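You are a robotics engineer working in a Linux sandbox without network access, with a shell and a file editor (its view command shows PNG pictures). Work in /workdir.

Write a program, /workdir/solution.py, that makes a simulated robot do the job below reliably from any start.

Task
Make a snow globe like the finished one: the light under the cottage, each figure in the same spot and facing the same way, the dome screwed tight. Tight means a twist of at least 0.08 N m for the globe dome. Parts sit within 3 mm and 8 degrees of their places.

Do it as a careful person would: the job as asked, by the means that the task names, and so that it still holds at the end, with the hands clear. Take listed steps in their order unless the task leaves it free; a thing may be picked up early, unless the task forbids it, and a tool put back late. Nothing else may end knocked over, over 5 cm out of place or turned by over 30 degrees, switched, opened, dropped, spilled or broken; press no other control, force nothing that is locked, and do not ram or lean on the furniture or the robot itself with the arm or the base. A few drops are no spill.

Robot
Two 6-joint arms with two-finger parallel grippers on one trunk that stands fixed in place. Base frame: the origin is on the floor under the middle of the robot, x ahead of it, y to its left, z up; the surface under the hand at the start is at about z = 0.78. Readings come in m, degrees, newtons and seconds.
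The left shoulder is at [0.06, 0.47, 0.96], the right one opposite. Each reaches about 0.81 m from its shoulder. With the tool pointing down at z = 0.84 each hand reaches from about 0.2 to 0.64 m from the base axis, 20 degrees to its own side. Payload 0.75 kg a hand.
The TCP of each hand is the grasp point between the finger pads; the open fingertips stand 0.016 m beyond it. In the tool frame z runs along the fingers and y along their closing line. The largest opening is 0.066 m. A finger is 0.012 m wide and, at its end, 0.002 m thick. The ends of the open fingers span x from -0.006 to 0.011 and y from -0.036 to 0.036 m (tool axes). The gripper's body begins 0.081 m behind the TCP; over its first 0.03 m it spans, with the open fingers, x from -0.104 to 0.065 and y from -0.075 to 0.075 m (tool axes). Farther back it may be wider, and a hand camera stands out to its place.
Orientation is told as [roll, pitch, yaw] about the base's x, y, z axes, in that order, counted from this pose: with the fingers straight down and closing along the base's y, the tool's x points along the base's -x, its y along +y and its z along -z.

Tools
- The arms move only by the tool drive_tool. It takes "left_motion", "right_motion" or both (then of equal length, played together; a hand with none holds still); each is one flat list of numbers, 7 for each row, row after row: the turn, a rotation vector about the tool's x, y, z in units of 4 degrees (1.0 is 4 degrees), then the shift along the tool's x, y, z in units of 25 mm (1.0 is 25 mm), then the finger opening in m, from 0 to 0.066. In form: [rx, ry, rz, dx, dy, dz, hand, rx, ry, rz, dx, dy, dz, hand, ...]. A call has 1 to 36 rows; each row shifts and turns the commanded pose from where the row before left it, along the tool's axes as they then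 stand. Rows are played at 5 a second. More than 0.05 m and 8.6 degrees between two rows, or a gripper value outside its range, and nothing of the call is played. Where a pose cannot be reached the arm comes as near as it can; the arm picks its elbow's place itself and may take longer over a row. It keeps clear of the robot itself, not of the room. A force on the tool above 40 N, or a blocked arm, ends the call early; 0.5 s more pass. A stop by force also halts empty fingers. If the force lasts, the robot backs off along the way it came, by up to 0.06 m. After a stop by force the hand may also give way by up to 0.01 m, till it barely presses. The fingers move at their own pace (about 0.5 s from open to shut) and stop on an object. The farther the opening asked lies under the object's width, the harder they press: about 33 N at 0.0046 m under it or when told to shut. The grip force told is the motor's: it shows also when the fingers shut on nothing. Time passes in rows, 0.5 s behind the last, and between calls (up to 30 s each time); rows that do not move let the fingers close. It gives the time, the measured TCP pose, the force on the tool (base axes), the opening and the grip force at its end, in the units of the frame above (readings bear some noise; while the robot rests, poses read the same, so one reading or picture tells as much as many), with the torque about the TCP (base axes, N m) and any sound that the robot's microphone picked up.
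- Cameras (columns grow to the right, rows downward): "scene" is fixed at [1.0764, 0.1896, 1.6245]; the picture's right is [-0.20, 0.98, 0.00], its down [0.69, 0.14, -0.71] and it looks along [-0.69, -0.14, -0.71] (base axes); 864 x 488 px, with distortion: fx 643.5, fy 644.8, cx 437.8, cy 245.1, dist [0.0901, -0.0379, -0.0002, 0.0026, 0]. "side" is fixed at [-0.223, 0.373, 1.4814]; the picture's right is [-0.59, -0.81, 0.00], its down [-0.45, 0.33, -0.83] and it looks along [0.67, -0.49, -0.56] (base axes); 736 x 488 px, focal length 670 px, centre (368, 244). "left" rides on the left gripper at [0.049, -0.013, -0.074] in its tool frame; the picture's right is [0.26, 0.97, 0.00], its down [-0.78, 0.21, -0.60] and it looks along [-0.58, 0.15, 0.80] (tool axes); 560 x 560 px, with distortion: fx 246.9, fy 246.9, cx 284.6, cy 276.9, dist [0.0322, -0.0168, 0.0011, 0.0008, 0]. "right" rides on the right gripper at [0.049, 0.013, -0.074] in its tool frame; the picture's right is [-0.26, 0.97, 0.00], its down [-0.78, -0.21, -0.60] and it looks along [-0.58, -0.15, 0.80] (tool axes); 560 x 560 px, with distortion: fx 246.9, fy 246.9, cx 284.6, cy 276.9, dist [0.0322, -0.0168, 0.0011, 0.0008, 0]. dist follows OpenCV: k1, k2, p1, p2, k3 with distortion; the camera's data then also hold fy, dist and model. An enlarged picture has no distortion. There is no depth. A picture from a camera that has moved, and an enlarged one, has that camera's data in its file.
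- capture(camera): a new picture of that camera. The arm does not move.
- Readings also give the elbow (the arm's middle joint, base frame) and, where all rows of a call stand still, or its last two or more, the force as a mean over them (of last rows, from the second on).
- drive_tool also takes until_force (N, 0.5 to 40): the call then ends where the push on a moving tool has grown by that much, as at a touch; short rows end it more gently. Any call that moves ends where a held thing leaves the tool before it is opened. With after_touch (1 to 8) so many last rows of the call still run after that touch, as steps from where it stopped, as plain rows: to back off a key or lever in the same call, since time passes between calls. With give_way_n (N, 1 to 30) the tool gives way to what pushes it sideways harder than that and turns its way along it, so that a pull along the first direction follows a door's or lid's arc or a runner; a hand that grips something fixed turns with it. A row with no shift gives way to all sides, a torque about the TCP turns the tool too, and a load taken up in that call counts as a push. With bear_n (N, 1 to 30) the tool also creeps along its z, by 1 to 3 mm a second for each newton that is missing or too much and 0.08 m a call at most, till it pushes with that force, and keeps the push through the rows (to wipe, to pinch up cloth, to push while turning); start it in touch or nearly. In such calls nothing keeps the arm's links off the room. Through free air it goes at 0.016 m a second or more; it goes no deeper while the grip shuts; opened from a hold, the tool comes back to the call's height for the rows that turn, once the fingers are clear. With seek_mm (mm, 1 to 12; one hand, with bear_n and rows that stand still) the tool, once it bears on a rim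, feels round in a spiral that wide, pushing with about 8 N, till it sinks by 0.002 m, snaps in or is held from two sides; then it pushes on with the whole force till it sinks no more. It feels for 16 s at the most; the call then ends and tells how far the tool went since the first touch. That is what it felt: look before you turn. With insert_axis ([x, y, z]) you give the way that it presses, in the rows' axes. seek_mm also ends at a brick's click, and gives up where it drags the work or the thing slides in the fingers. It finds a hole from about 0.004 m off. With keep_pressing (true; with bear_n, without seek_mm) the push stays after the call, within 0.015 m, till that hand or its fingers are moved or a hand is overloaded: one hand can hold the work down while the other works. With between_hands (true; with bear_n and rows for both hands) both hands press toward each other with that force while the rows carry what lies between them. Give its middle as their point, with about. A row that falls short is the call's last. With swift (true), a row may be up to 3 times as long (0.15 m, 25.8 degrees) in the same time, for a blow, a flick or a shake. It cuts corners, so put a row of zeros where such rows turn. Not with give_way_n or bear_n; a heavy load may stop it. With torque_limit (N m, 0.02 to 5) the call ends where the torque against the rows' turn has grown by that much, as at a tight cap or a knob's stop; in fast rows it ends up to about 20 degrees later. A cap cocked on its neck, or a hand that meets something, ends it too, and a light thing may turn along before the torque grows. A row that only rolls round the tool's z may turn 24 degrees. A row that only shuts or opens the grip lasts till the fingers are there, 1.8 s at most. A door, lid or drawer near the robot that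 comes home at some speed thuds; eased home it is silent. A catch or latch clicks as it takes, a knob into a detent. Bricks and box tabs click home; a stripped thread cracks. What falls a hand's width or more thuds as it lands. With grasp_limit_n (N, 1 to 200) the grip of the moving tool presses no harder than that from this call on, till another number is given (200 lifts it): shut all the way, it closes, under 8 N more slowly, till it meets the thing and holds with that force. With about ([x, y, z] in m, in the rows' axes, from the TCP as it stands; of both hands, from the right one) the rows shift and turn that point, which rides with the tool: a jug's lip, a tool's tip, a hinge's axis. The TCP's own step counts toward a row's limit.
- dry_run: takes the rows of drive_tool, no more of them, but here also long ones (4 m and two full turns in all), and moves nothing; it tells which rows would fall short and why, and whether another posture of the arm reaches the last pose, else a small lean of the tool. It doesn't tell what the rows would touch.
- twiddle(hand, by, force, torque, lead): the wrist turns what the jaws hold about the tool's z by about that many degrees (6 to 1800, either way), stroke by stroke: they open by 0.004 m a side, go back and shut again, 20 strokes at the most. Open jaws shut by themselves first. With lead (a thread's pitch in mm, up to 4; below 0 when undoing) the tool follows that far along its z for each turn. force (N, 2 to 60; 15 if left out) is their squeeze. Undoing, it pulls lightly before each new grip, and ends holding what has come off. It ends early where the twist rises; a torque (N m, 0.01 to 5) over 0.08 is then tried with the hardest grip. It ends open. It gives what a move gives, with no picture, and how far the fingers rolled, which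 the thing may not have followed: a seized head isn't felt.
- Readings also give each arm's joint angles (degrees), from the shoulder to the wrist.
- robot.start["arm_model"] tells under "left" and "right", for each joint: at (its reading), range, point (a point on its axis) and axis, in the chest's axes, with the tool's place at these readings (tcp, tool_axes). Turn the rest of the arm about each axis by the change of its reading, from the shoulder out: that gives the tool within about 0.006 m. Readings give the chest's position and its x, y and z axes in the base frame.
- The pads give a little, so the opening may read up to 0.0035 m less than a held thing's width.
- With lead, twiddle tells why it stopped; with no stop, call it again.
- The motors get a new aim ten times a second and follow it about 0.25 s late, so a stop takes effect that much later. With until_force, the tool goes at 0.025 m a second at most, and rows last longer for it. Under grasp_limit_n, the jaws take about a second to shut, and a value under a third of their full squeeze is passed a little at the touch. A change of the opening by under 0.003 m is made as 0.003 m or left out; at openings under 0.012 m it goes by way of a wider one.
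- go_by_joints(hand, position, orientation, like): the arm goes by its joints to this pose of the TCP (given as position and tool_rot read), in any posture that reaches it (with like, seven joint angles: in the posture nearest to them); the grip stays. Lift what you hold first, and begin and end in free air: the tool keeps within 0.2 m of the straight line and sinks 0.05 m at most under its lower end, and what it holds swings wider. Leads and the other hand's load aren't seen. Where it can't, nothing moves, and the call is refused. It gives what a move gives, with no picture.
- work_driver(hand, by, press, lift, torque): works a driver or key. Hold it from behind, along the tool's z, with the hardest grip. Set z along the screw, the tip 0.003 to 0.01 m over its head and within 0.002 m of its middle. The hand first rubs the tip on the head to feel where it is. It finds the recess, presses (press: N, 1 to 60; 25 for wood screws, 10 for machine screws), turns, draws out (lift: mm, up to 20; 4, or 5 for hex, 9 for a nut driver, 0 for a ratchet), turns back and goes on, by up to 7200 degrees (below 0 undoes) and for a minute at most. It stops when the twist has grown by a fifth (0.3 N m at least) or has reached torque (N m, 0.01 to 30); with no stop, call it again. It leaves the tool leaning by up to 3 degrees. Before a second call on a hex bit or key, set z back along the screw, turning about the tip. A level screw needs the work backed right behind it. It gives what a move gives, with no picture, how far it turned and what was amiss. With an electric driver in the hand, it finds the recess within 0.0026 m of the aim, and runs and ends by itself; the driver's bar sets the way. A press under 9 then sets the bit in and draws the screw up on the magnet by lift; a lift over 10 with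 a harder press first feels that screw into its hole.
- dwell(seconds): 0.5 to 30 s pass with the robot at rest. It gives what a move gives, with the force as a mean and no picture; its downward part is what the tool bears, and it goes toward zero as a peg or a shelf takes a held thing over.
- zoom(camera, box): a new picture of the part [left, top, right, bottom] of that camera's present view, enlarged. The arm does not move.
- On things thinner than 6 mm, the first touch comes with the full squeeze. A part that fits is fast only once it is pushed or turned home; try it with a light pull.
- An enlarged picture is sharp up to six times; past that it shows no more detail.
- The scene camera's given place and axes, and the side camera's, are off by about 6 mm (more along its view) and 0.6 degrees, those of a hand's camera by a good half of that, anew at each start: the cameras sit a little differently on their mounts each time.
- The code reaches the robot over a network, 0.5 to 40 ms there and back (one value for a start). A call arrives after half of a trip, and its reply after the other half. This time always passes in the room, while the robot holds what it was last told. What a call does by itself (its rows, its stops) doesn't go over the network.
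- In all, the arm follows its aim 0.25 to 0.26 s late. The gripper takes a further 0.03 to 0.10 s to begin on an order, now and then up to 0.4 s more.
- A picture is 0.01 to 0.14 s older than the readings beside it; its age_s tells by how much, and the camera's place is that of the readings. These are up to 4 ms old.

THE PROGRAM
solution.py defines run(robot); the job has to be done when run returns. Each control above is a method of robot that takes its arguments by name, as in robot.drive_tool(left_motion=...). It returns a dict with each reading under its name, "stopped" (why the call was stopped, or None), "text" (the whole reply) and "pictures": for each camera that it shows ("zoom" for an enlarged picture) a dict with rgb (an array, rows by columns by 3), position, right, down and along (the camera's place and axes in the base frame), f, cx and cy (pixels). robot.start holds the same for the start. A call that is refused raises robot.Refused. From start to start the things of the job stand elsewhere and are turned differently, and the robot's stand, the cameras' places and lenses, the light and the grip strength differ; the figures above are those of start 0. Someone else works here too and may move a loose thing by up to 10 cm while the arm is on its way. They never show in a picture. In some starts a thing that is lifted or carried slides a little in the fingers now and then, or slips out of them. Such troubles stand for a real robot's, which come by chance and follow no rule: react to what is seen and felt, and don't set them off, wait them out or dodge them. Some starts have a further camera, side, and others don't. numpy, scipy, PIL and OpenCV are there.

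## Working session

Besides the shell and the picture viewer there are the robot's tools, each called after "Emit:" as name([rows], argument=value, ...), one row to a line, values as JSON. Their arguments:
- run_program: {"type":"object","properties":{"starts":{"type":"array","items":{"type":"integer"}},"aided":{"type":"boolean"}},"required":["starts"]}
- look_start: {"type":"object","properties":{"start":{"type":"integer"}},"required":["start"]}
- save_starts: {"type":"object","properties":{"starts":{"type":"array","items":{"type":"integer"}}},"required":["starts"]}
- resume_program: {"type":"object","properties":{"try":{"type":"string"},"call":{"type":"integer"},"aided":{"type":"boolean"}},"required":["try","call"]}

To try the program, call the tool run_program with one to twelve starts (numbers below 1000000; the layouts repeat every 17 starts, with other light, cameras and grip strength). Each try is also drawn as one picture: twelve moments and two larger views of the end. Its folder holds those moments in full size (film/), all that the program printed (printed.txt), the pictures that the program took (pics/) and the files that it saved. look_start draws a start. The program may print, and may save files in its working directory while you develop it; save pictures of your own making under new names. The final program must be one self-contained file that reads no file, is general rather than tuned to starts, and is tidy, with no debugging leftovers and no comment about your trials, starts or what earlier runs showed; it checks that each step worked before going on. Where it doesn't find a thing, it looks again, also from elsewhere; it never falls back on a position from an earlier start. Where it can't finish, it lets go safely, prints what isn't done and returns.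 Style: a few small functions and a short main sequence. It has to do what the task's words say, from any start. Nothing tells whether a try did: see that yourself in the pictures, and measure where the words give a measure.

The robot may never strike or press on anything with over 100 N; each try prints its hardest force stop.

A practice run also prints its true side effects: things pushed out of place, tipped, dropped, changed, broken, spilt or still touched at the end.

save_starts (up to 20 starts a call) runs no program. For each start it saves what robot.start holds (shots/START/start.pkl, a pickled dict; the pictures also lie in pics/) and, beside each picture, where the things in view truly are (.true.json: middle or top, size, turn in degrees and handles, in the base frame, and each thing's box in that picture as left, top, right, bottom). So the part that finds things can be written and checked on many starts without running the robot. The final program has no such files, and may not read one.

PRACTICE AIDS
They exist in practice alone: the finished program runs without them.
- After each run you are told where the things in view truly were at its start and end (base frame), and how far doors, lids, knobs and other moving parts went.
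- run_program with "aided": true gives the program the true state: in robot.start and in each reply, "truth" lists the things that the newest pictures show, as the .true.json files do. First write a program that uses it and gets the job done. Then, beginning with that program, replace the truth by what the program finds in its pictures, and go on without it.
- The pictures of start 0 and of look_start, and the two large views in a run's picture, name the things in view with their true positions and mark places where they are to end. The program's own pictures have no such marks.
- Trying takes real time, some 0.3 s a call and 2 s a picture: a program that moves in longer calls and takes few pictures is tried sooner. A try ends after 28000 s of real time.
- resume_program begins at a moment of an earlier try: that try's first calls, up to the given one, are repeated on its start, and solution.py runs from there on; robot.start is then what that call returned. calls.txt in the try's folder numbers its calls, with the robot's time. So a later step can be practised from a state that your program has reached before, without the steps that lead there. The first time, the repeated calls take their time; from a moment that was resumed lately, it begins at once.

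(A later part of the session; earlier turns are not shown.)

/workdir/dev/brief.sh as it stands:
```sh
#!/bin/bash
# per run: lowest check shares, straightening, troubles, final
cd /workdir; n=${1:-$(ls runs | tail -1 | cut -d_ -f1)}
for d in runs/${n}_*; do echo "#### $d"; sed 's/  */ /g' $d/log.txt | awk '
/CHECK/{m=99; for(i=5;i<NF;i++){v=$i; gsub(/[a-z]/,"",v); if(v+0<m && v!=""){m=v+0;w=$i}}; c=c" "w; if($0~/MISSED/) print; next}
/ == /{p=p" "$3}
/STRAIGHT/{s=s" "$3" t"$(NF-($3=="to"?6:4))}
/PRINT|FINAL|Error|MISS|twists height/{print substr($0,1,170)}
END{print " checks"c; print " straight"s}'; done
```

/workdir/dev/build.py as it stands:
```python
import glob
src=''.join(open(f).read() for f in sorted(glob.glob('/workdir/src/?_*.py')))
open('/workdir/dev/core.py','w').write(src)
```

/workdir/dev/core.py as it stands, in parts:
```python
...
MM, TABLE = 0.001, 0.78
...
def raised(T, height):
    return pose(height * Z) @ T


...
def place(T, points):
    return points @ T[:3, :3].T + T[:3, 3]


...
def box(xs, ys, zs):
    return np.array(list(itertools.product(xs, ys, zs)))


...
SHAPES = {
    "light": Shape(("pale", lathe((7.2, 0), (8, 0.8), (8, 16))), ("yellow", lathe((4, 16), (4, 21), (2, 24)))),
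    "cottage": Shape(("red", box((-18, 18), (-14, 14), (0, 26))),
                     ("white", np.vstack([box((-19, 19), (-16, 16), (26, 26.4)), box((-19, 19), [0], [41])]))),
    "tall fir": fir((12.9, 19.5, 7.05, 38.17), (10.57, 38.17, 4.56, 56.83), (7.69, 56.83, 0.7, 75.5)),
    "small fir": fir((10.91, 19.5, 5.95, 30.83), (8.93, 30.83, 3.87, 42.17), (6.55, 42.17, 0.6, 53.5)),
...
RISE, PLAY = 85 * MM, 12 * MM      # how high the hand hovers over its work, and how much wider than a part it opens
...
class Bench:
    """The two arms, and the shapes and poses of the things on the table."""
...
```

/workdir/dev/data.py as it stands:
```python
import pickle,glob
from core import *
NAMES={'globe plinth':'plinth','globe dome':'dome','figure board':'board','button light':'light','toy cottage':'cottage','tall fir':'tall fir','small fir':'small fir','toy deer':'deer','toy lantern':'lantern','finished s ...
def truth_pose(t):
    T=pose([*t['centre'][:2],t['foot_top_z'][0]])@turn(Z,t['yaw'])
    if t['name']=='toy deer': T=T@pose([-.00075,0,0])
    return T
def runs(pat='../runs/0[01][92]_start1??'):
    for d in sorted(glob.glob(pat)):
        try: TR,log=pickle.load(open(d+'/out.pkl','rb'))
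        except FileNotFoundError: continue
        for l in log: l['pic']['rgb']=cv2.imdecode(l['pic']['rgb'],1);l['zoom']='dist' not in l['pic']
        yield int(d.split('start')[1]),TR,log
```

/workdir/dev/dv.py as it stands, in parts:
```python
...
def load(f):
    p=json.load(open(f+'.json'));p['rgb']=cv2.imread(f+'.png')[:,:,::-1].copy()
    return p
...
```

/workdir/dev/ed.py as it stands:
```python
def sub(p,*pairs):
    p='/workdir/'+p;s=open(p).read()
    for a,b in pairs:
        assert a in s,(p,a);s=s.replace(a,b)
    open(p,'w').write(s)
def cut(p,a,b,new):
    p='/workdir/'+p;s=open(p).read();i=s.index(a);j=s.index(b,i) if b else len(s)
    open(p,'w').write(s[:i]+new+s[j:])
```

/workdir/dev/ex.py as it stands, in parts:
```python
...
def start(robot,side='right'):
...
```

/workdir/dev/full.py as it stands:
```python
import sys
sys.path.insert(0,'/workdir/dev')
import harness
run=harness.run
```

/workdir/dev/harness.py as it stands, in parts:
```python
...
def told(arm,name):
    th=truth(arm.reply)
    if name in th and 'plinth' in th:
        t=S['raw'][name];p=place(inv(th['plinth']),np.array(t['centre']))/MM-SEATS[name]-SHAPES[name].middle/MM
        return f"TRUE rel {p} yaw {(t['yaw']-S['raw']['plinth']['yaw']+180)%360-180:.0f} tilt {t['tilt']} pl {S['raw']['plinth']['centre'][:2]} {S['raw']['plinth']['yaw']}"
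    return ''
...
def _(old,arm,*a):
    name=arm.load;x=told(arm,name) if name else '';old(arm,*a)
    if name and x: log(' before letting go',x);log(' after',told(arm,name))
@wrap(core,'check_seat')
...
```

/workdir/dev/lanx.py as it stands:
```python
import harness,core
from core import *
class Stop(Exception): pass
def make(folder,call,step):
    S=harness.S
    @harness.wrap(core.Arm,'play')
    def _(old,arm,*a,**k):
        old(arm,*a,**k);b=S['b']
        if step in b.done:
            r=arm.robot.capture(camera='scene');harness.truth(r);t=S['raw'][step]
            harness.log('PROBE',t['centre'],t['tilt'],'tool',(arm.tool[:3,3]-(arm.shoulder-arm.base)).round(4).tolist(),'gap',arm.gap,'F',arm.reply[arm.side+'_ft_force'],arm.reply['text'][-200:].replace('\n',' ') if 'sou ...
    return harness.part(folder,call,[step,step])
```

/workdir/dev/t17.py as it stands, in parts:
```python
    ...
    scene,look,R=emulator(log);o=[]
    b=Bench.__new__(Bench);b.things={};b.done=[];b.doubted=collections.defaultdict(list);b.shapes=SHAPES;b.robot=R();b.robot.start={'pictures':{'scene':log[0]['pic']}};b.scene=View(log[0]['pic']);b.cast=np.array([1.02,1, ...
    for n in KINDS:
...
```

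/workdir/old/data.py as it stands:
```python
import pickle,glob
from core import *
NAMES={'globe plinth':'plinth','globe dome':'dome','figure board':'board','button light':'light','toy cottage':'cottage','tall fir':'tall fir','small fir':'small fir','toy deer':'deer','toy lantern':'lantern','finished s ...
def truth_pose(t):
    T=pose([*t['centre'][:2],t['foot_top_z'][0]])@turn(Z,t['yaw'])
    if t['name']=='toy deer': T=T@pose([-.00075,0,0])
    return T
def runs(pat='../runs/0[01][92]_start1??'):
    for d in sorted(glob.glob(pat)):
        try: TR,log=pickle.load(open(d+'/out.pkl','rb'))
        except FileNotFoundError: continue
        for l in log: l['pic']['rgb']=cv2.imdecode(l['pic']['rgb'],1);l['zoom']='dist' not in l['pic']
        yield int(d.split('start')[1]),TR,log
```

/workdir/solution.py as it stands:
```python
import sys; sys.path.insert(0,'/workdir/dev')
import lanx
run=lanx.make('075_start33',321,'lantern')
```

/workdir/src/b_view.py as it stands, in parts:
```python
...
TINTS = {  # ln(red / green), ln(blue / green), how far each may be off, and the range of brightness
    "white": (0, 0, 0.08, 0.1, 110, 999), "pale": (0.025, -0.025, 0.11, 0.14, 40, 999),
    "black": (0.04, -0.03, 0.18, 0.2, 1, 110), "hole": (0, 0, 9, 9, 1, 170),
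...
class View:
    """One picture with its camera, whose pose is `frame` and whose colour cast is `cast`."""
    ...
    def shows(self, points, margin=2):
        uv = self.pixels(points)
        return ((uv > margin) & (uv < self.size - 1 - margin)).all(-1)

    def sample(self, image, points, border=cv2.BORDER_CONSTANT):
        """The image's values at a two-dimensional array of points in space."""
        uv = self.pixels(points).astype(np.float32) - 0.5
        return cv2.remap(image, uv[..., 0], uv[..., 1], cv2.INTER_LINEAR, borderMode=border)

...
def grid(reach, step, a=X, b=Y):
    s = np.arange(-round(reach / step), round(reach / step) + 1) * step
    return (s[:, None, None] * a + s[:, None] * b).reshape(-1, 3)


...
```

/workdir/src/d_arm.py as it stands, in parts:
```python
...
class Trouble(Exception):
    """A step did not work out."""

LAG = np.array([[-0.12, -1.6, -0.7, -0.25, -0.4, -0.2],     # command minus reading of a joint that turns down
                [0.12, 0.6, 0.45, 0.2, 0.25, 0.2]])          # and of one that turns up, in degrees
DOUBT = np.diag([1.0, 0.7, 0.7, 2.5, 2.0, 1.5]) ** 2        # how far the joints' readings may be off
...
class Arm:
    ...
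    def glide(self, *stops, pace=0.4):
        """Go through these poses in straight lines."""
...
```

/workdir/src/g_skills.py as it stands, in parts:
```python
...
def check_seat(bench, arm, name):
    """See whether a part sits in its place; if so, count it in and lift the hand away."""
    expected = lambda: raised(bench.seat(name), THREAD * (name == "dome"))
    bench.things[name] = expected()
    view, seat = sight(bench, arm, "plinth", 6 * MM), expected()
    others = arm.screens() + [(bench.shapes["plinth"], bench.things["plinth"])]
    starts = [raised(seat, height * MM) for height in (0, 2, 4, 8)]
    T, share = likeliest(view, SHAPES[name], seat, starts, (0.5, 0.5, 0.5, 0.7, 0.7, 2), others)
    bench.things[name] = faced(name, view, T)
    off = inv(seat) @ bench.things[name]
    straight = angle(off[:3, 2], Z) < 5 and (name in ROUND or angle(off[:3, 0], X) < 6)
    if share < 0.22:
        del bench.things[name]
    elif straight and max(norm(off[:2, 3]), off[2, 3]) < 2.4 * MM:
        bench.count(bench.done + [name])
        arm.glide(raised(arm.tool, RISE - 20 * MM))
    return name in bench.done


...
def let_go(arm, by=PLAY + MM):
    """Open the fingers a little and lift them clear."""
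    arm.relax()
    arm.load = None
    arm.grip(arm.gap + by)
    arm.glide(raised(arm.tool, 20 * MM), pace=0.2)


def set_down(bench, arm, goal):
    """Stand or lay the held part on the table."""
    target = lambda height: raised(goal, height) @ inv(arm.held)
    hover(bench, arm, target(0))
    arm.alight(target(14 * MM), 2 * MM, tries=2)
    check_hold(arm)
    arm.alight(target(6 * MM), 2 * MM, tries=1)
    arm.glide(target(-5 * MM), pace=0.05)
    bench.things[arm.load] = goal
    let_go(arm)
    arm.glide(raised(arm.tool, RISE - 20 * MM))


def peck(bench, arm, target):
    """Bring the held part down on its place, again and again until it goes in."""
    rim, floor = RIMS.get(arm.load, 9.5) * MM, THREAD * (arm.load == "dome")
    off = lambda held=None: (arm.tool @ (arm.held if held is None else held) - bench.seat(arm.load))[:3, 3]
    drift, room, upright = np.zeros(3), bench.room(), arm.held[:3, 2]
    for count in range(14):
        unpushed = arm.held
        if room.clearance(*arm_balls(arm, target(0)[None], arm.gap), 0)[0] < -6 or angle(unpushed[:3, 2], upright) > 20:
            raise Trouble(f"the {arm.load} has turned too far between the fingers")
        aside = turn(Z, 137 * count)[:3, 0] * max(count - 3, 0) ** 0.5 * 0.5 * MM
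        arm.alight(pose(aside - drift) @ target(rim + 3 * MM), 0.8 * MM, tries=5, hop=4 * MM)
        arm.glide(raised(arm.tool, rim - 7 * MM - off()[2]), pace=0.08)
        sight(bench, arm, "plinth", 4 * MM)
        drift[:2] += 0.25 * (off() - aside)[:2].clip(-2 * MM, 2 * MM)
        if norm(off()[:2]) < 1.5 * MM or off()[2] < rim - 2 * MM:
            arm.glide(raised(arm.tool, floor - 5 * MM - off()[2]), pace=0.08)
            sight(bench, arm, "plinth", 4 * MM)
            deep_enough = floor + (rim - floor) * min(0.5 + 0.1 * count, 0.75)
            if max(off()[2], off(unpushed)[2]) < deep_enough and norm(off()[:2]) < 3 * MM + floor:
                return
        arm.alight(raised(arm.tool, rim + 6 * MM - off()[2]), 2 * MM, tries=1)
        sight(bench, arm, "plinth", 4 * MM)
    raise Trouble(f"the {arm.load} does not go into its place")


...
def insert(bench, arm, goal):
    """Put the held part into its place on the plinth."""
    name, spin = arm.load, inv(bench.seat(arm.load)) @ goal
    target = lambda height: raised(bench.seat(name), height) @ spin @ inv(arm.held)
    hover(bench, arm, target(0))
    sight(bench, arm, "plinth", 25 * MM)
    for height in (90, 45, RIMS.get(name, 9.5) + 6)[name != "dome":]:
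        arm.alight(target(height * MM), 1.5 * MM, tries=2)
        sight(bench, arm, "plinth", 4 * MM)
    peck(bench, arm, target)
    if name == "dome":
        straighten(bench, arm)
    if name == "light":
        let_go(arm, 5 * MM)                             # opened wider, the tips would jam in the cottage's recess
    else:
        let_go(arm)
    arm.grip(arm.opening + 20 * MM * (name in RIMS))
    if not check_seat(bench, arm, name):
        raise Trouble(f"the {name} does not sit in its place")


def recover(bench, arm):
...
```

```bash
cd /workdir/dev; cat > /tmp/e.py <<'E'
from ed import *
sub('src/d_arm.py',
('''LAG = np.array([[-0.12, -1.6, -0.7, -0.25, -0.4, -0.2],     # command minus reading of a joint that turns down
                [0.12, 0.6, 0.45, 0.2, 0.25, 0.2]])          # and of one that turns up, in degrees''',
'''LAG = np.array([[-0.06, -1.6, -0.7, -0.05, -0.4, -0.06],    # command minus reading of a joint that turns down
                [0.06, 0.6, 0.45, 0.05, 0.25, 0.06]])       # and of one that turns up, in degrees'''))
sub('src/g_skills.py',
('''    """Open the fingers a little and lift them clear."""''','''    """Open the fingers a little and lift them clear. Gives the rest of the way straight up."""'''),
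('''    arm.glide(raised(arm.tool, 20 * MM), pace=0.2)
''','''    way = [raised(arm.tool, height) for height in (20 * MM, RISE)]
    arm.glide(way[0], pace=0.2)
    return way
'''),
('''    let_go(arm)
    arm.glide(raised(arm.tool, RISE - 20 * MM))
''','''    arm.glide(*let_go(arm))
'''),
('''    if name == "light":
        let_go(arm, 5 * MM)                             # opened wider, the tips would jam in the cottage's recess
    else:
        let_go(arm)
''','''    way = let_go(arm, 5 * MM) if name == "light" else let_go(arm)       # opened wider, the tips would jam in the cottage's recess
'''),
('''        raise Trouble(f"the {name} does not sit in its place")
''','''        raise Trouble(f"the {name} does not sit in its place")
    arm.glide(*way)
'''),
('''if so, count it in and lift the hand away."""''','''if so, count it in."""'''),
('''        arm.glide(raised(arm.tool, RISE - 20 * MM))
    return name''','''    return name'''),
('''    off = lambda held=None''','''    trial, home = (rim - 3 * MM, floor - 2.5 * MM) if floor else (rim - 7 * MM, -5 * MM)    # the heights that it is pushed toward
    off = lambda held=None'''),
('''0.8 * MM, tries=5, hop=4 * MM)
        arm.glide(raised(arm.tool, rim - 7 * MM - off()[2]), pace=0.08)''','''0.8 * MM, tries=8, hop=4 * MM)
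        arm.glide(raised(arm.tool, trial - off()[2]), pace=0.08)'''),
('''raised(arm.tool, floor - 5 * MM - off()[2])''','''raised(arm.tool, home - off()[2])'''))
sub('dev/harness.py',("x=told(arm,name) if name else '';old(arm,*a)\n    if name and x: log(' before letting go',x);log(' after',told(arm,name))","x=told(arm,name) if name else '';r=old(arm,*a)\n    if name and x: log(' before letting go',x);log(' after',told(arm,name))\n    return r"))
E
PYTHONPATH=.:$PYTHONPATH python3 /tmp/e.py; python3 build.py; cat > /tmp/c.py <<'E'
import dv,glob,pickle
from emu import *
np.set_printoptions(precision=3,suppress=True)
for s,TR,log in runs():
    if s not in(110,113): continue
    v=View(log[0]['pic'])
    for n,P in(('figure board',box(np.arange(-60,61,5),np.arange(-40,41,5),[16])*MM),('globe plinth',grid(30*MM,2*MM)+36*MM*Z)):
        for l in log:
            if l['cam']=='scene' and l['tag']==n:
                w=View(l['pic']);c=np.median(w.sample(w.rgb,place(truth_pose(TR[n]),P)[None])[0],0);L=np.log(c+8);print(s,n,c,L[0]-L[1],L[2]-L[1]);break
    print(glob.glob(f'../runs/*start{s}/pics/000_left.png')[:1])
E
PYTHONPATH=.:$PYTHONPATH python3 /tmp/c.py
```

```text
110 figure board [222.669 193.016 143.898] 0.13760328 -0.2801757
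110 globe plinth [236.182 252.838 254.323] -0.06598568 0.0056762695
['../runs/012_start110/pics/000_left.png']
113 figure board [219.181 186.655 138.962] 0.1545167 -0.28105688
113 globe plinth [244.753 254.288 254.523] -0.037028313 0.0008955002
['../runs/012_start113/pics/000_left.png']
```

Emit:
save_starts(starts=[102,103,104,105,106,107,108,110,113,114,116,117,118])

```text
shots/102: start.pkl, pics/000_scene.true.json, pics/000_right.true.json, pics/000_left.true.json, pics/000_side.true.json
shots/103: start.pkl, pics/000_scene.true.json, pics/000_right.true.json, pics/000_left.true.json, pics/000_side.true.json
shots/104: start.pkl, pics/000_scene.true.json, pics/000_right.true.json, pics/000_left.true.json, pics/000_side.true.json
shots/105: start.pkl, pics/000_scene.true.json, pics/000_right.true.json, pics/000_left.true.json, pics/000_side.true.json
shots/106: start.pkl, pics/000_scene.true.json, pics/000_right.true.json, pics/000_left.true.json, pics/000_side.true.json
shots/107: start.pkl, pics/000_scene.true.json, pics/000_right.true.json, pics/000_left.true.json, pics/000_side.true.json
shots/108: start.pkl, pics/000_scene.true.json, pics/000_right.true.json, pics/000_left.true.json, pics/000_side.true.json
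shots/110: start.pkl, pics/000_scene.true.json, pics/000_right.true.json, pics/000_left.true.json, pics/000_side.true.json
shots/113: start.pkl, pics/000_scene.true.json, pics/000_right.true.json, pics/000_left.true.json, pics/000_side.true.json
shots/114: start.pkl, pics/000_scene.true.json, pics/000_right.true.json, pics/000_left.true.json, pics/000_side.true.json
shots/116: start.pkl, pics/000_scene.true.json, pics/000_right.true.json, pics/000_left.true.json, pics/000_side.true.json
shots/117: start.pkl, pics/000_scene.true.json, pics/000_right.true.json, pics/000_left.true.json, pics/000_side.true.json
shots/118: start.pkl, pics/000_scene.true.json, pics/000_right.true.json, pics/000_left.true.json, pics/000_side.true.json
```

```bash
cd /workdir/dev; cat > t68.py <<'E'
import dv,glob,pickle
from emu import *
np.set_printoptions(precision=3,suppress=True,linewidth=200)
class R: pass
out=collections.defaultdict(list)
for s,TR,log in runs():
    try: r=R();r.start=pickle.load(open(f'../shots/{s}/start.pkl','rb'))
    except FileNotFoundError: continue
    b=Bench(r);casts={'scene':b.cast,'left':b.arms[0].cast,'right':b.arms[1].cast}
    for l in log:
        if l['tag'] in('globe plinth','toy cottage') and l['cam'] in casts and l['zoom']:
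            t=TR[l['tag']]
            if t['tilt']>5: continue
            w=View(l['pic'],casts[l['cam']]);sh=SHAPES[NAMES[l['tag']]]
            P=grid(30*MM,2*MM)+36*MM*Z if 'plinth' in l['tag'] else grid(8*MM,MM)+35*MM*Z
            P=place(truth_pose(t),P);P=P[w.shows(P)]
            if len(P)<20: continue
            c=w.sample(w.rgb,P[None])[0];k=c.min(1)>130
            if k.sum()<20: continue
            L=np.median(w.sample(np.ascontiguousarray(w.logs.transpose(1,2,0)),P[k][None])[0],0);raw=np.median(c[k],0);L0=np.log(raw+8)
            out[l['cam']=='scene',l['tag']].append([s,L[0]-L[1],L[2]-L[1],L0[0]-L0[1],L0[2]-L0[1],raw.min()])
    print(s,np.log(b.cast[[0,2]]),end=' ')
print()
for k,v in out.items():
    v=np.array(v);print(k,len(v),'bal rg',np.percentile(v[:,1],[0,10,50,100]),'bg',np.percentile(v[:,2],[0,50,90,100]),'raw rg',np.percentile(v[:,3],[0,10,50,100]),'bg',np.percentile(v[:,4],[0,50,90,100]))
E
python3 t68.py
```

```text
102 [ 0.029 -0.016] 103 [-0.001 -0.002] 104 [ 0.031 -0.007] 105 [ 0.016 -0.019] 106 [ 0.005 -0.011] 107 [0.018 0.004] 108 [-0.009  0.003] 110 [-0.053  0.028] 113 [-0.025  0.008] 114 [-0.029  0.031] 116 [ 0.005 -0.016] 117 [-0.017  0.013] 118 [ 0.01  -0.008] 
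(True, 'globe plinth') 13 bal rg [-0.017 -0.016 -0.012  0.   ] bg [0.    0.013 0.019 0.019] raw rg [-0.066 -0.042 -0.007  0.02 ] bg [-0.003  0.001  0.029  0.042]
(True, 'toy cottage') 11 bal rg [-0.022 -0.019  0.     0.029] bg [-0.024  0.     0.012  0.022] raw rg [-0.07  -0.05  -0.001  0.028] bg [-0.025  0.     0.025  0.041]
(False, 'globe plinth') 13 bal rg [-0.029 -0.025 -0.018 -0.007] bg [0.012 0.025 0.03  0.031] raw rg [-0.049 -0.027 -0.001  0.042] bg [-0.02   0.     0.025  0.057]
(False, 'toy cottage') 11 bal rg [-0.035 -0.032 -0.016  0.001] bg [0.016 0.021 0.03  0.033] raw rg [-0.063 -0.023 -0.003  0.025] bg [-0.018  0.002  0.015  0.039]
```

```bash
cd /workdir/dev; sed -i 's/"white": (0, 0, 0.08, 0.1, 110, 999)/"white": (-0.015, 0.015, 0.08, 0.1, 110, 999)/' ../src/b_view.py; python3 build.py; python3 - <<'E'
s=open('t17.py').read()
s=s.replace("b.cast=np.array([1.02,1,.99]);","r0=R();r0.start=pickle.load(open(f'../shots/{s}/start.pkl','rb'));b.cast=Bench(r0).cast;look=b.look;")
open('t17.py','w').write(s)
E
(python3 t17.py 102 103 104 105 106 107 108 & python3 t17.py 110 113 114 116 117 118; wait) 2>&1 | cut -c1-260
```

```text
102 32s pli -5,-11 67(70,45) | sam 59(60,60) | dom 62(57,57) | boa 83(84,34) | cot 100(97,31) | tal 83(76,31) | sma 89(82,26) | lan 76(88,36) | dee 71(68,57) | lig -8,-12 94(85,32)
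110 33s pli -3,-7 67(68,36) | sam 42(42,41) | dom 62(62,62) | boa 81(78,46) | cot 94(98,36) | tal 89(86,36) | sma 91(87,7) | lan 82(90,29) | dee 82(73,72) | lig -3,-6 90(89,16)
103 33s pli 25,-6 66(68,43) | sam 28,-16 51(52,14) | dom 71(72,71) | boa 88(87,87) | cot 89(87,29) | tal 91(88,27) | sma 77(81,13) | lan 72(77,24) | dee 74(77,39) | lig 23,-8 88(84,40)
113 36s pli 12,-6 70(53,48) | sam 63(62,62) | dom 68(67,17) | boa 84(85,31) | cot 98(95,33) | tal 89(83,28) | sma 86(72,18) | lan 84(81,35) | dee 77(51,45) | lig 12,-6 87(84,29)
104 30s pli 3,-6 58(51,44) | sam 58(58,15) | dom 72(70,70) | boa 93(93,33) | cot 99(98,32) | tal 90(94,19) | sma 58(62,9) | lan 71(78,78) | dee 72(63,63) | lig -0,-3 86(84,43)
114 37s pli 14,-12 66(69,19) | sam 50(51,50) | dom 68(66,26) | boa 88(88,88) | cot 98(97,28) | tal 94(88,31) | sma 89(84,12) | lan 76(91,28) | dee 31/73(45,45) | lig 12,-11 72(73,30)
105 36s pli -11,6 68(69,44) | sam 58(58,10) | dom 64(61,61) | boa 86(85,34) | cot 98(96,30) | tal 84(79,32) | sma 87(84,20) | lan 82(88,41) | dee 75(72,38) | lig -12,7 89(77,39)
116 35s pli 4,-4 68(71,20) | sam 49(49,9) | dom 65(64,64) | boa 85(79,79) | cot 97(96,27) | tal 88(90,31) | sma 89(86,11) | lan 73(75,33) | dee 81(78,38) | lig 2,-4 86(77,35)
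106 35s pli -1,5 62(57,49) | sam 59(58,19) | dom 66(68,20) | boa 92(91,37) | cot 98(98,27) | tal 92(91,29) | sma 90(91,18) | lan 80(88,31) | dee 78(69,39) | lig -1,4 87(86,33)
117 40s pli 16,-6 69(72,48) | sam 61(65,65) | dom 65(68,19) | boa 92(86,38) | cot DZ11 90(79,43) | tal 74(63,33) | sma 81(70,15) | lan 86(82,32) | dee 78(65,41) | lig 20,-6 80(71,28)
107 33s pli -3,-17 67(70,47) | sam 59(59,20) | dom 59(56,56) | boa 90(84,23) | cot 97(93,34) | tal 89(80,34) | sma 86(82,20) | lan 70(83,40) | dee 72(67,29) | lig -7,-20 95(91,31)
118 44s pli -12,16 67(72,17) | sam -18,25 51(53,53) | dom 63(63,21) | boa 78(76,28) | cot DZ11 91(77,33) | tal 87(83,48) | sma 70(40,22) | lan 68/21/22/28(71,31) | dee 78(72,53) | lig -9,11 94(81,30)
108 36s pli -7,-2 69(72,47) | sam 59(59,59) | dom 67(64,20) | boa 93(92,92) | cot 100(98,39) | tal 85(80,50) | sma 80(62,16) | lan 75(85,34) | dee 77(41,23) | lig -9,-3 89(83,35)
```

```bash
cd /workdir; cp dev/full.py solution.py; cat > dev/domes.sh <<'E'
#!/bin/bash
cd /workdir
for d in runs/$1_start*; do echo -n "${d#runs/}: "; sed 's/  */ /g; s/\[ /[/g' $d/log.txt | awk '/== dome/{p=1} /before letting|STRAIGHT|screw/{p=0} p&&/ held /&&/rel/' | sed -E 's/.*moved ([0-9.,]+) rel (\[[^]]*\]).*Fz ([-0-9.]+) miss.*/\2F\3/' | awk '{split($3,a,"]"); if (a[1]+0<14) printf "%s | ", $0}'; echo; done
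E
chmod +x dev/domes.sh; cat dev/pecks.sh
```

```text
#!/bin/bash
# one line per move: pecks, seat check, troubles
cd /workdir; n=$(ls runs | tail -1 | cut -d_ -f1)
for d in runs/${n}_*; do echo; echo "#### $d"; sed 's/  */ /g; s/-0\.0\b/0/g; s/\[ /[/g; s/tall fir/tall/; s/small fir/small/' $d/log.txt | awk '
/ == /{l=$6" "$7; gsub(/\.0/,"",l); printf "\n%s %s %s%s%s: ",$1,$3,substr($4,1,1),l,($0~/to seat/?"":" relay"); next}
/ gap /{ if (match($0,/miss \[[^]]*\]/)) printf "g%s%s ",$3,substr($0,RSTART+5,RLENGTH-5)}
/held/{ if (match($0,/rel \[[^]]*\]/)) {r=substr($0,RSTART+5,RLENGTH-6); split(r,a," "); if (a[3]<11.9) printf "(%s) ",r}}
/SEAT/{printf "SEAT %s ",$5}
/MISS/{printf "\n  %s ",substr($0,1,200)}
/CHECK/{s=$0; sub(/.*CHECK/,"",s); printf "{%s} ",s}
/STRAIGHT|PRINT|twists|FINAL|Error|!!/{printf "\n  %s ",substr($0,1,200)}' | cut -c1-300; done
```

Emit:
run_program(starts=[49,234,229,226], aided=true)

```text
start 49: the program ran to its end; ended at 884 s after 476 calls; force stops 0; side effects: none; picture: runs/079_start49/film.png
truly, at the start (base frame, m): globe plinth middle [0.383, -0.142, 0.798], turned -91.0 degrees; button light middle [0.261, 0.12, 0.792], turned 39.0 degrees; toy cottage middle [0.313, 0.229, 0.795], turned 1.0 degrees; tall fir middle [0.463, 0.027, 0.818], turned -100.0 degrees; small fir middle [0.27, -0.05, 0.807], turned 103.0 degrees; toy deer middle [0.319, 0.07, 0.81], turned -92.0 degrees; toy lantern middle [0.391, 0.123, 0.819], turned -92.0 degrees; globe dome middle [0.368, -0.324, 0.85], turned 132.0 degrees; figure board middle [0.354, 0.069, 0.788], turned -92.0 degrees; clear wrapper middle [0.587, -0.028, 0.785], its own corners [[0.553, -0.024, 0.78], [0.561, -0.049, 0.78], [0.62, -0.025, 0.78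], [0.615, -0.011, 0.781]], 72% lying open; fox card middle [0.579, 0.277, 0.781], turned -48.0 degrees; frosted paper sprig middle [0.604, 0.301, 0.78], turned 45.0 degrees; paper deer cutout middle [0.627, 0.282, 0.781], turned 23.0 degrees; fine paintbrush middle [0.65, -0.05, 0.783], turned 23.0 degrees; paper hat cutout middle [0.576, 0.378, 0.781], turned 101.0 degrees; finished snow globe middle [0.38, -0.497, 0.863], turned -87.0 degrees
truly, at the end (base frame, m): globe plinth middle [0.383, -0.14, 0.798], turned -92.0 degrees; button light middle [0.405, -0.141, 0.817], turned -55.0 degrees; toy cottage middle [0.405, -0.141, 0.832], turned -92.0 degrees; tall fir middle [0.393, -0.105, 0.844], turned -173.0 degrees; small fir middle [0.39, -0.177, 0.833], turned 122.0 degrees; toy deer middle [0.356, -0.126, 0.83], turned -92.0 degrees; toy lantern middle [0.353, -0.161, 0.839], turned -137.0 degrees; globe dome middle [0.383, -0.14, 0.876], turned 88.0 degrees; finished snow globe middle [0.38, -0.497, 0.863], turned -87.0 degrees; soft dusting brush middle [0.524, -0.41, 0.785], turned -87.0 degrees; foam tape roll middle [0.599, 0.459, 0.785], turned -90.0 degrees; greeting card middle [0.58, 0.63, 0.78], turned -84.0 degrees; flat paintbrush middle [0.559, -0.4, 0.785], turned -82.0 degrees; paper hat cutout middle [0.576, 0.378, 0.781], turned 101.0 degrees; paper baubles cutout middle [0.627, 0.357, 0.782], turned -131.0 degrees; paper poinsettia middle [0.646, 0.389, 0.781], turned -1.0 degrees
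The snow globe is finished.

start 234: the program ran to its end; ended at 854 s after 515 calls; force stops 0; side effects: none; picture: runs/079_start234/film.png
truly, at the start (base frame, m): globe plinth middle [0.426, -0.14, 0.798], turned -96.0 degrees; button light middle [0.461, 0.07, 0.792], turned 81.0 degrees; toy cottage middle [0.327, 0.154, 0.816], turned -50.0 degrees; tall fir middle [0.297, -0.098, 0.818], turned 131.0 degrees; small fir middle [0.5, 0.086, 0.807], turned -79.0 degrees; toy deer middle [0.3, 0.071, 0.81], turned -91.0 degrees; toy lantern middle [0.372, 0.125, 0.819], turned -91.0 degrees; globe dome middle [0.352, -0.317, 0.85], turned 123.0 degrees; figure board middle [0.335, 0.071, 0.788], turned -91.0 degrees; clear wrapper middle [0.587, -0.028, 0.785], its own corners [[0.553, -0.024, 0.78], [0.561, -0.049, 0.78], [0.62, -0.025, 0.78], [0.615, -0.011, 0.781]], 72% lying open; paste spatula middle [0.676, -0.106, 0.787], turned -147.0 degrees; fine paintbrush middle [0.65, -0.05, 0.783], turned 23.0 degrees; small sorting dish middle [0.625, -0.29, 0.793], turned -90.0 degrees; finished snow globe middle [0.367, -0.493, 0.863], turned -85.0 degrees; soft dusting brush middle [0.524, -0.41, 0.785], turned -87.0 degrees; fox card middle [0.579, 0.277, 0.781], turned -48.0 degrees
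truly, at the end (base frame, m): globe plinth middle [0.431, -0.142, 0.798], turned -94.0 degrees; button light middle [0.453, -0.144, 0.817], turned 176.0 degrees; toy cottage middle [0.453, -0.143, 0.832], turned -93.0 degrees; tall fir middle [0.441, -0.107, 0.844], turned 71.0 degrees; small fir middle [0.437, -0.178, 0.833], turned -29.0 degrees; toy deer middle [0.404, -0.127, 0.83], turned -95.0 degrees; toy lantern middle [0.4, -0.161, 0.839], turned -153.0 degrees; globe dome middle [0.431, -0.142, 0.876], turned 56.0 degrees; finished snow globe middle [0.367, -0.493, 0.863], turned -85.0 degrees; soft dusting brush middle [0.524, -0.41, 0.785], turned -87.0 degrees; flat paintbrush middle [0.559, -0.4, 0.785], turned -82.0 degrees; foam tape roll middle [0.599, 0.459, 0.785], turned -90.0 degrees; greeting card middle [0.58, 0.63, 0.78], turned -84.0 degrees; paper hat cutout middle [0.576, 0.378, 0.781], turned 101.0 degrees; plywood sledge shape middle [0.611, 0.392, 0.783], turned 70.0 degrees; paper poinsettia middle [0.614, 0.395, 0.78], turned 63.0 degrees
The snow globe is finished.

start 229: the program ran to its end; ended at 919 s after 518 calls; force stops 0; side effects: none; picture: runs/079_start229/film.png
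truly, at the start (base frame, m): globe plinth middle [0.491, -0.079, 0.798], turned -86.0 degrees; button light middle [0.364, 0.091, 0.792], turned -138.0 degrees; toy cottage middle [0.511, 0.065, 0.816], turned 50.0 degrees; tall fir middle [0.615, 0.081, 0.818], turned 163.0 degrees; small fir middle [0.435, -0.216, 0.807], turned -156.0 degrees; toy deer middle [0.421, 0.117, 0.81], turned -91.0 degrees; toy lantern middle [0.492, 0.172, 0.819], turned -91.0 degrees; globe dome middle [0.528, -0.245, 0.85], turned 177.0 degrees; figure board middle [0.456, 0.118, 0.788], turned -91.0 degrees; finished snow globe middle [0.45, -0.431, 0.863], turned -71.0 degrees; clear wrapper middle [0.687, 0.022, 0.785], its own corners [[0.653, 0.026, 0.78], [0.661, 0.002, 0.78], [0.72, 0.025, 0.78], [0.715, 0.039, 0.781]], 72% lying open
truly, at the end (base frame, m): globe plinth middle [0.492, -0.106, 0.798], turned -81.0 degrees; button light middle [0.513, -0.102, 0.817], turned -157.0 degrees; toy cottage middle [0.513, -0.102, 0.832], turned -81.0 degrees; tall fir middle [0.493, -0.069, 0.844], turned 129.0 degrees; small fir middle [0.505, -0.14, 0.833], turned -123.0 degrees; toy deer middle [0.462, -0.097, 0.83], turned -81.0 degrees; toy lantern middle [0.466, -0.133, 0.839], turned -157.0 degrees; globe dome middle [0.492, -0.106, 0.876], turned -43.0 degrees; finished snow globe middle [0.45, -0.431, 0.863], turned -71.0 degrees; soft dusting brush middle [0.624, -0.36, 0.785], turned -87.0 degrees
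The snow globe is finished.

start 226: the program ran to its end; ended at 1043 s after 538 calls; force stops 0; side effects: none; picture: runs/079_start226/film.png
truly, at the start (base frame, m): globe plinth middle [0.477, -0.115, 0.798], turned 102.0 degrees; button light middle [0.316, -0.174, 0.792], turned 172.0 degrees; toy cottage middle [0.497, 0.074, 0.8], turned -76.0 degrees; tall fir middle [0.336, -0.048, 0.818], turned -103.0 degrees; small fir middle [0.464, 0.205, 0.807], turned 8.0 degrees; toy deer middle [0.343, 0.081, 0.81], turned -85.0 degrees; toy lantern middle [0.408, 0.143, 0.819], turned -85.0 degrees; globe dome middle [0.362, -0.274, 0.85], turned -89.0 degrees; figure board middle [0.378, 0.085, 0.788], turned -85.0 degrees; finished snow globe middle [0.456, -0.433, 0.863], turned -76.0 degrees; soft dusting brush middle [0.574, -0.36, 0.785], turned -87.0 degrees; clear wrapper middle [0.637, 0.022, 0.785], its own corners [[0.603, 0.026, 0.78], [0.611, 0.002, 0.78], [0.67, 0.025, 0.78], [0.665, 0.039, 0.781]], 72% lying open; paste spatula middle [0.726, -0.056, 0.787], turned -147.0 degrees; flat paintbrush middle [0.609, -0.35, 0.785], turned -82.0 degrees; small sorting dish middle [0.675, -0.24, 0.793], turned -90.0 degrees
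truly, at the end (base frame, m): globe plinth middle [0.475, -0.118, 0.798], turned 103.0 degrees; button light middle [0.454, -0.123, 0.817], turned -166.0 degrees; toy cottage middle [0.454, -0.123, 0.832], turned 103.0 degrees; tall fir middle [0.475, -0.154, 0.844], turned -95.0 degrees; small fir middle [0.46, -0.085, 0.833], turned 59.0 degrees; toy deer middle [0.505, -0.124, 0.83], turned 103.0 degrees; toy lantern middle [0.499, -0.09, 0.839], turned 56.0 degrees; globe dome middle [0.475, -0.118, 0.876], turned -10.0 degrees; finished snow globe middle [0.456, -0.433, 0.863], turned -76.0 degrees; soft dusting brush middle [0.574, -0.36, 0.785], turned -87.0 degrees; paper hat cutout middle [0.626, 0.428, 0.781], turned 101.0 degrees; flat paintbrush middle [0.609, -0.35, 0.785], turned -82.0 degrees; foam tape roll middle [0.649, 0.51, 0.785], turned -90.0 degrees
Trying again: the cottage is not where it was
The snow globe is finished.
```

```bash
cd /workdir; dev/domes.sh 079 | cut -c1-400; dev/brief.sh 079 | cut -c1-170; dev/pecks.sh | grep -v "twists [0-9-]" | sed 's/{[^}]*}//g' | grep -E "^[0-9]+ " | cut -c1-200
```

```text
079_start226: [-0.1 0.5 7.5]F3.7 | [-0.1 0.4 7.4]F4.0 | 
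079_start229: [-0.5 1.5 11.6]F8.6 | [-2.5 4.1 12.8]F1.5 | [1.3 -0.7 9.4]F4.2 | [0.2 -0.6 7.4]F4.0 | 
079_start234: [-1.8 2.1 11.9]F1.2 | [-0.0 -0.6 8.8]F5.5 | [-0.1 -0.3 8.0]F7.7 | 
079_start49: [-0.1 -0.4 8.5]F3.0 | [0.2 -0.3 6.7]F6.4 | 
#### runs/079_start226
 159 PRINT Trying again: the cottage is not where it was
 1032 twists height 0.4
 1040 PRINT The snow globe is finished.
 1040 FINAL lig ok cot ok tal ok sma ok dee ok lan ok dom ok plinth [0.475, -0.118] 103.0
 checks lig83 lig84 lig84 lig84 lig83 cot92 cot92 dee77 dee74 dee74 dee72 dee70 tal41
 straight from t0 to t0
#### runs/079_start229
 910 twists height 1.4
 915 PRINT The snow globe is finished.
 915 FINAL lig ok cot ok tal ok sma ok dee ok lan ok dom ok plinth [0.492, -0.106] -81.0
 checks lig84 lig84 lig84 cot68 cot73 dee75 dee75 dee75 dee63 dee39
 straight from t0 to t0
#### runs/079_start234
 844 twists height 0.6
 851 PRINT The snow globe is finished.
 851 FINAL lig ok cot ok tal ok sma ok dee ok lan ok dom ok plinth [0.431, -0.142] -94.0
 checks lig76 lig75 cot74 cot73 cot73 dee73 dee75 dee70 sma35
 straight from t2 to t2
#### runs/079_start49
 873 twists height 0.3
 880 PRINT The snow globe is finished.
 880 FINAL lig ok cot ok tal ok sma ok dee ok lan ok dom ok plinth [0.383, -0.14] -92.0
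 checks lig83 lig84 lig84 lig84 lig84 cot58 cot58 cot69 dee69 dee60 dee43
 straight from t1 to t1
9 light r[20 20]: 
52 light r[20 20]: g14.2[0.0 0.5 -0.4] (-0.1 1.1 11.8) (-0.6 0.4 0.1) (-0.5 0.6 0.2) SEAT 0.83  
113 cottage l[21 20] relay:  
135 cottage l[31 30] relay: 
165 cottage l[11 10] relay:  
190 cottage l[11 10] relay: g36.8[0.6 0 -0.1]  
253 cottage r[20 20]: g36.8[-0.5 0.5 -0.7] (-1.2 -0.8 8.4) (0.4 0.6 -0.7) (0.3 0.5 -0.7) SEAT 0.66  
328 deer l[10 10] relay: g7.5[-0.1 -0.3 0.2]  
387 deer r[20 20]: g7.5[-0.2 -0.7 -0.9] (-0.5 -1.1 11.5) (-0.5 -0.3 2.1) SEAT 0.55  
472 small l[40 40]: g20.3[-0.1 0.2 0.3] (0.6 -0.1 3.9) (-0.2 -0.2 0.2) SEAT 0.65  
553 lantern l[20 20] relay: g12.2[0.6 0.2 0.4]  
605 lantern r[-10 -10]: g12.5[-0.8 0.3 -0.3] (1.2 -1.1 8.7) (0.4 0.6 3.9) (0.4 -0.2 0.1) SEAT 0.65  
720 tall r[10 10]: g24.1[0.2 0.0 0.5] (0.2 -0.3 3.8) (-0.2 0.3 0.5) SEAT 0.81  
795 dome r[20 20]: g24.6[-0.1 0 0.2] (-0.1 0.5 7.5) (-0.1 0.4 7.4) 
9 light r[29 30]: 
53 light r[29 30]: g14.3[-0.2 1.1 0.6] (0.2 0.8 0.7) (-0.2 1.3 -0.3) SEAT 0.74  
128 cottage l[21 20] relay:  
150 cottage l[21 20] relay: g36.1[-0.2 -0.3 -1.8]  
204 cottage r[40 40]: g36.7[-0.2 -0.9 -0.7] (0.1 -0.4 8.1) (0.8 0.2 3.4) (0.9 0.5 -0.7) SEAT 0.84  
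293 deer l[40 40]: g7.6[-1.1 -0.3 -0.8] (-1.2 -0.1 2.3) (-0.8 -0.1 0.0) SEAT 0.60  
370 small r[10 10]: g20.4[0.6 0.0 0.0] (0.2 0.0 2.1) (0.3 0.1 0.5) SEAT 0.69  
424 lantern l[10 10] relay: g12.3[0.3 -0.6 0.8]  
476 lantern r[20 20]: g12.6[0.6 -0.3 -0.6] (-1.1 1.0 8.4) (-0.4 0 0.3) SEAT 0.93  
540 tall l[40 40]: g24.1[-0.6 0.2 -0.3] (-0.4 -0.3 3.4) (0.3 0.1 0.0) SEAT 0.83  
599 dome r[30 30]: g24.6[-0.2 0.2 -0.9] (-0.5 1.5 11.6) (1.3 -0.7 9.4) (0.2 -0.6 7.4) 
10 light r[39 39]: 
50 light r[39 40]: g14.4[-0.1 1.4 2.8] (-0.2 -0.5 -0.1) (-0.4 -0.4 -0.1) SEAT 0.86  
135 cottage l[11 10] relay:  
162 cottage r[41 40]: g36.8[0.6 0.2 0.6] (-1.1 -0.5 11.1) (-0.2 -0.6 -0.4) (-0.4 -0.6 -0.5) SEAT 0.77  
246 deer r[19 20]: g7.6[0.1 -0.2 0.1] (-0.1 1.4 11.7) (0.9 0.1 2.6) SEAT 0.63  
332 small l[21 20] relay: g20.3[0.5 -0.8 0.3]  
392 small r[10 10]: g20.3[0.5 -0.4 0.5] (0.1 0.2 4.0) (-0.2 0.3 0.5) SEAT 0.78  
463 lantern r[40 40]: g12.5[-1.1 -0.1 -0.8] (0.4 -0.6 2.1) (-0.2 0.2 0.0) SEAT 0.84  
552 tall r[11 10]: g24.6[0.2 -0.3 0.1] (0.4 -0.1 4.4) (0.2 -0.1 -0.2) SEAT 0.67  
616 dome r[11 10]: g24.7[-0.1 0.7 0.5] (0 -0.6 8.8) (-0.1 -0.3 8.0) 
9 light r[30 30]: 
56 light r[20 20]: g14.3[0.1 1.4 1.8] (0.5 0 0.2) (-0.5 1.1 -0.3) SEAT 0.71  
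127 cottage l[-23 63] relay:  
149 cottage l[-23 63] relay: g34.7[0.3 0.9 0.1]  
212 cottage l[-17 34] relay: g36.7[0.6 0.1 -0.5]  
270 cottage l[56 -30] relay: g36.7[-0.1 -0.4 0.2]  
334 cottage r[10 10]: g36.7[-0.5 -0.1 -1.5] (0.2 -0.3 11.0) (-0.4 -0.4 -0.6) (-0.4 -0.3 -0.9) SEAT 0.86  
404 deer r[20 20]: g7.3[0.1 -0.5 -0.4] (0.8 0.3 4.4) (0.6 0.6 2.3) SEAT 0.49  
468 small r[10 10]: g20.3[0.1 0.3 0.2] (0.0 0.6 2.4) (-0.4 0.5 0.1) SEAT 0.72  
526 lantern r[40 40]: g12.3[-0.2 -0.1 0.2] (-0.2 -0.2 4.1) (-0.3 0 0.2) SEAT 0.81  
593 tall l[30 30]: g24.5[-0.2 0.7 -0.9] (-1.1 -0.6 8.8) (-0.2 -0.4 0.5) SEAT 0.77  
659 dome r[10 10]: g24.5[0.2 0.9 -0.5] (-0.1 -0.4 8.5) (0.2 -0.3 6.7) 
```

```bash
cd /workdir; python3 dev/build.py; sed -n 1,60p src/a_geom.py; python3 -m pyflakes dev/core.py 2>&1 | head; awk 'length>130{print FILENAME":"FNR": "length}' src/*.py; cat dev/judge.py; sed 's/  */ /g' runs/079_start229/log.txt | grep twists | cut -c1-200
```

```text
"""Assemble a snow globe: find the parts by fitting their outlines to pictures, seat them one by one
under the hand's camera, and screw the dome tight."""

import collections
import itertools
import operator

import cv2
import numpy as np
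from scipy.spatial import ConvexHull
from scipy.spatial.transform import Rotation

MM, TABLE = 0.001, 0.78
X, Y, Z = np.eye(3)
inv = np.linalg.inv
norm = np.linalg.norm
first = operator.itemgetter(0)


# ---------------------------------------------------------------- poses (4 x 4 matrices)

def pose(p=(0, 0, 0), R=np.eye(3)):
    T = np.eye(4)
    T[:3, :3], T[:3, 3] = R, p
    return T


def turn(axis, degrees):
    return pose(R=cv2.Rodrigues(np.radians(degrees) * np.asarray(axis, float))[0])


def raised(T, height):
    return pose(height * Z) @ T


def rotvec(T):
    return Rotation.from_matrix(T[:3, :3]).as_rotvec()


def place(T, points):
    return points @ T[:3, :3].T + T[:3, 3]


def unit(v):
    return v / (norm(v, axis=-1, keepdims=True) + 1e-12)


def nudged(T, step):
    """T shifted by step[:3] and turned about its own origin by step[3:], in outer axes."""
    return pose(T[:3, 3] + step[:3], cv2.Rodrigues(np.array(step[3:], float))[0] @ T[:3, :3])


def step_to(A, B):
    return np.r_[B[:3, 3] - A[:3, 3], rotvec(B @ inv(A))]


def angle(a, b):
    return np.degrees(np.arccos(np.clip(unit(a) @ unit(b), -1, 1)))


python3.13: No module named pyflakes
src/a_geom.py:193: 131
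"""judge the end state of the last batch from the reply's true places (paste the 'at the end' lines on stdin)"""
import sys,re,numpy as np
S={'button light':(0,22,37),'toy cottage':(0,22,52.5),'tall fir':(-36,8,64.2),'small fir':(36,8,53.2),'toy deer':(-13.3,-28,50),'toy lantern':(22,-30,59.2),'globe dome':(0,0,95.5)}
for line in sys.stdin:
    th={m[0].strip():(np.array(eval(m[1]))*1e3,float(m[2])) for m in re.findall(r'([a-z ]+) middle (\[[^]]*\]), turned (-?[\d.]+)',line)}
    if 'globe plinth' not in th: continue
    p,a=th['globe plinth'];c,s=np.cos(np.radians(a)),np.sin(np.radians(a));R=np.array([[c,-s,0],[s,c,0],[0,0,1]]);p[2]=780
    print(*[f"{n.split()[-2 if 'fir' in n else -1]} {np.linalg.norm(R.T@(th[n][0]-p)-v):.1f}"+(f"/{(th[n][1]-a+180)%360-180:.0f}deg" if n in('toy cottage','toy deer') else '') if n in th else n+' unseen' for n,v in S.items()],sep=' | ')
 751 twists 7 1 1 1 -7 -3 -4 -2 3 False Fz 1.0 dome 0.881 pl -84.0 [0.49, -0.084]
 778 twists 1 0 2 1 0 -1 -4 -2 -4 False Fz 0.1 dome 0.88 pl -76.0 [0.492, -0.092]
 806 twists 5 -1 6 -1 -2 0 -2 2 0 False Fz 1.5 dome 0.878 pl -72.0 [0.493, -0.097]
 833 twists 4 1 -1 -4 -3 -4 -5 -4 0 False Fz 0.6 dome 0.877 pl -65.0 [0.496, -0.103]
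 863 twists 8 3 9 0 3 -3 3 14 30 False Fz 4.8 dome 0.876 pl -67.0 [0.495, -0.103]
 884 twists 42 True Fz 12.8 dome 0.876 pl -73.0 [0.493, -0.103]
 901 twists 41 True Fz 11.8 dome 0.876 pl -81.0 [0.492, -0.104]
 910 twists height 1.4
```

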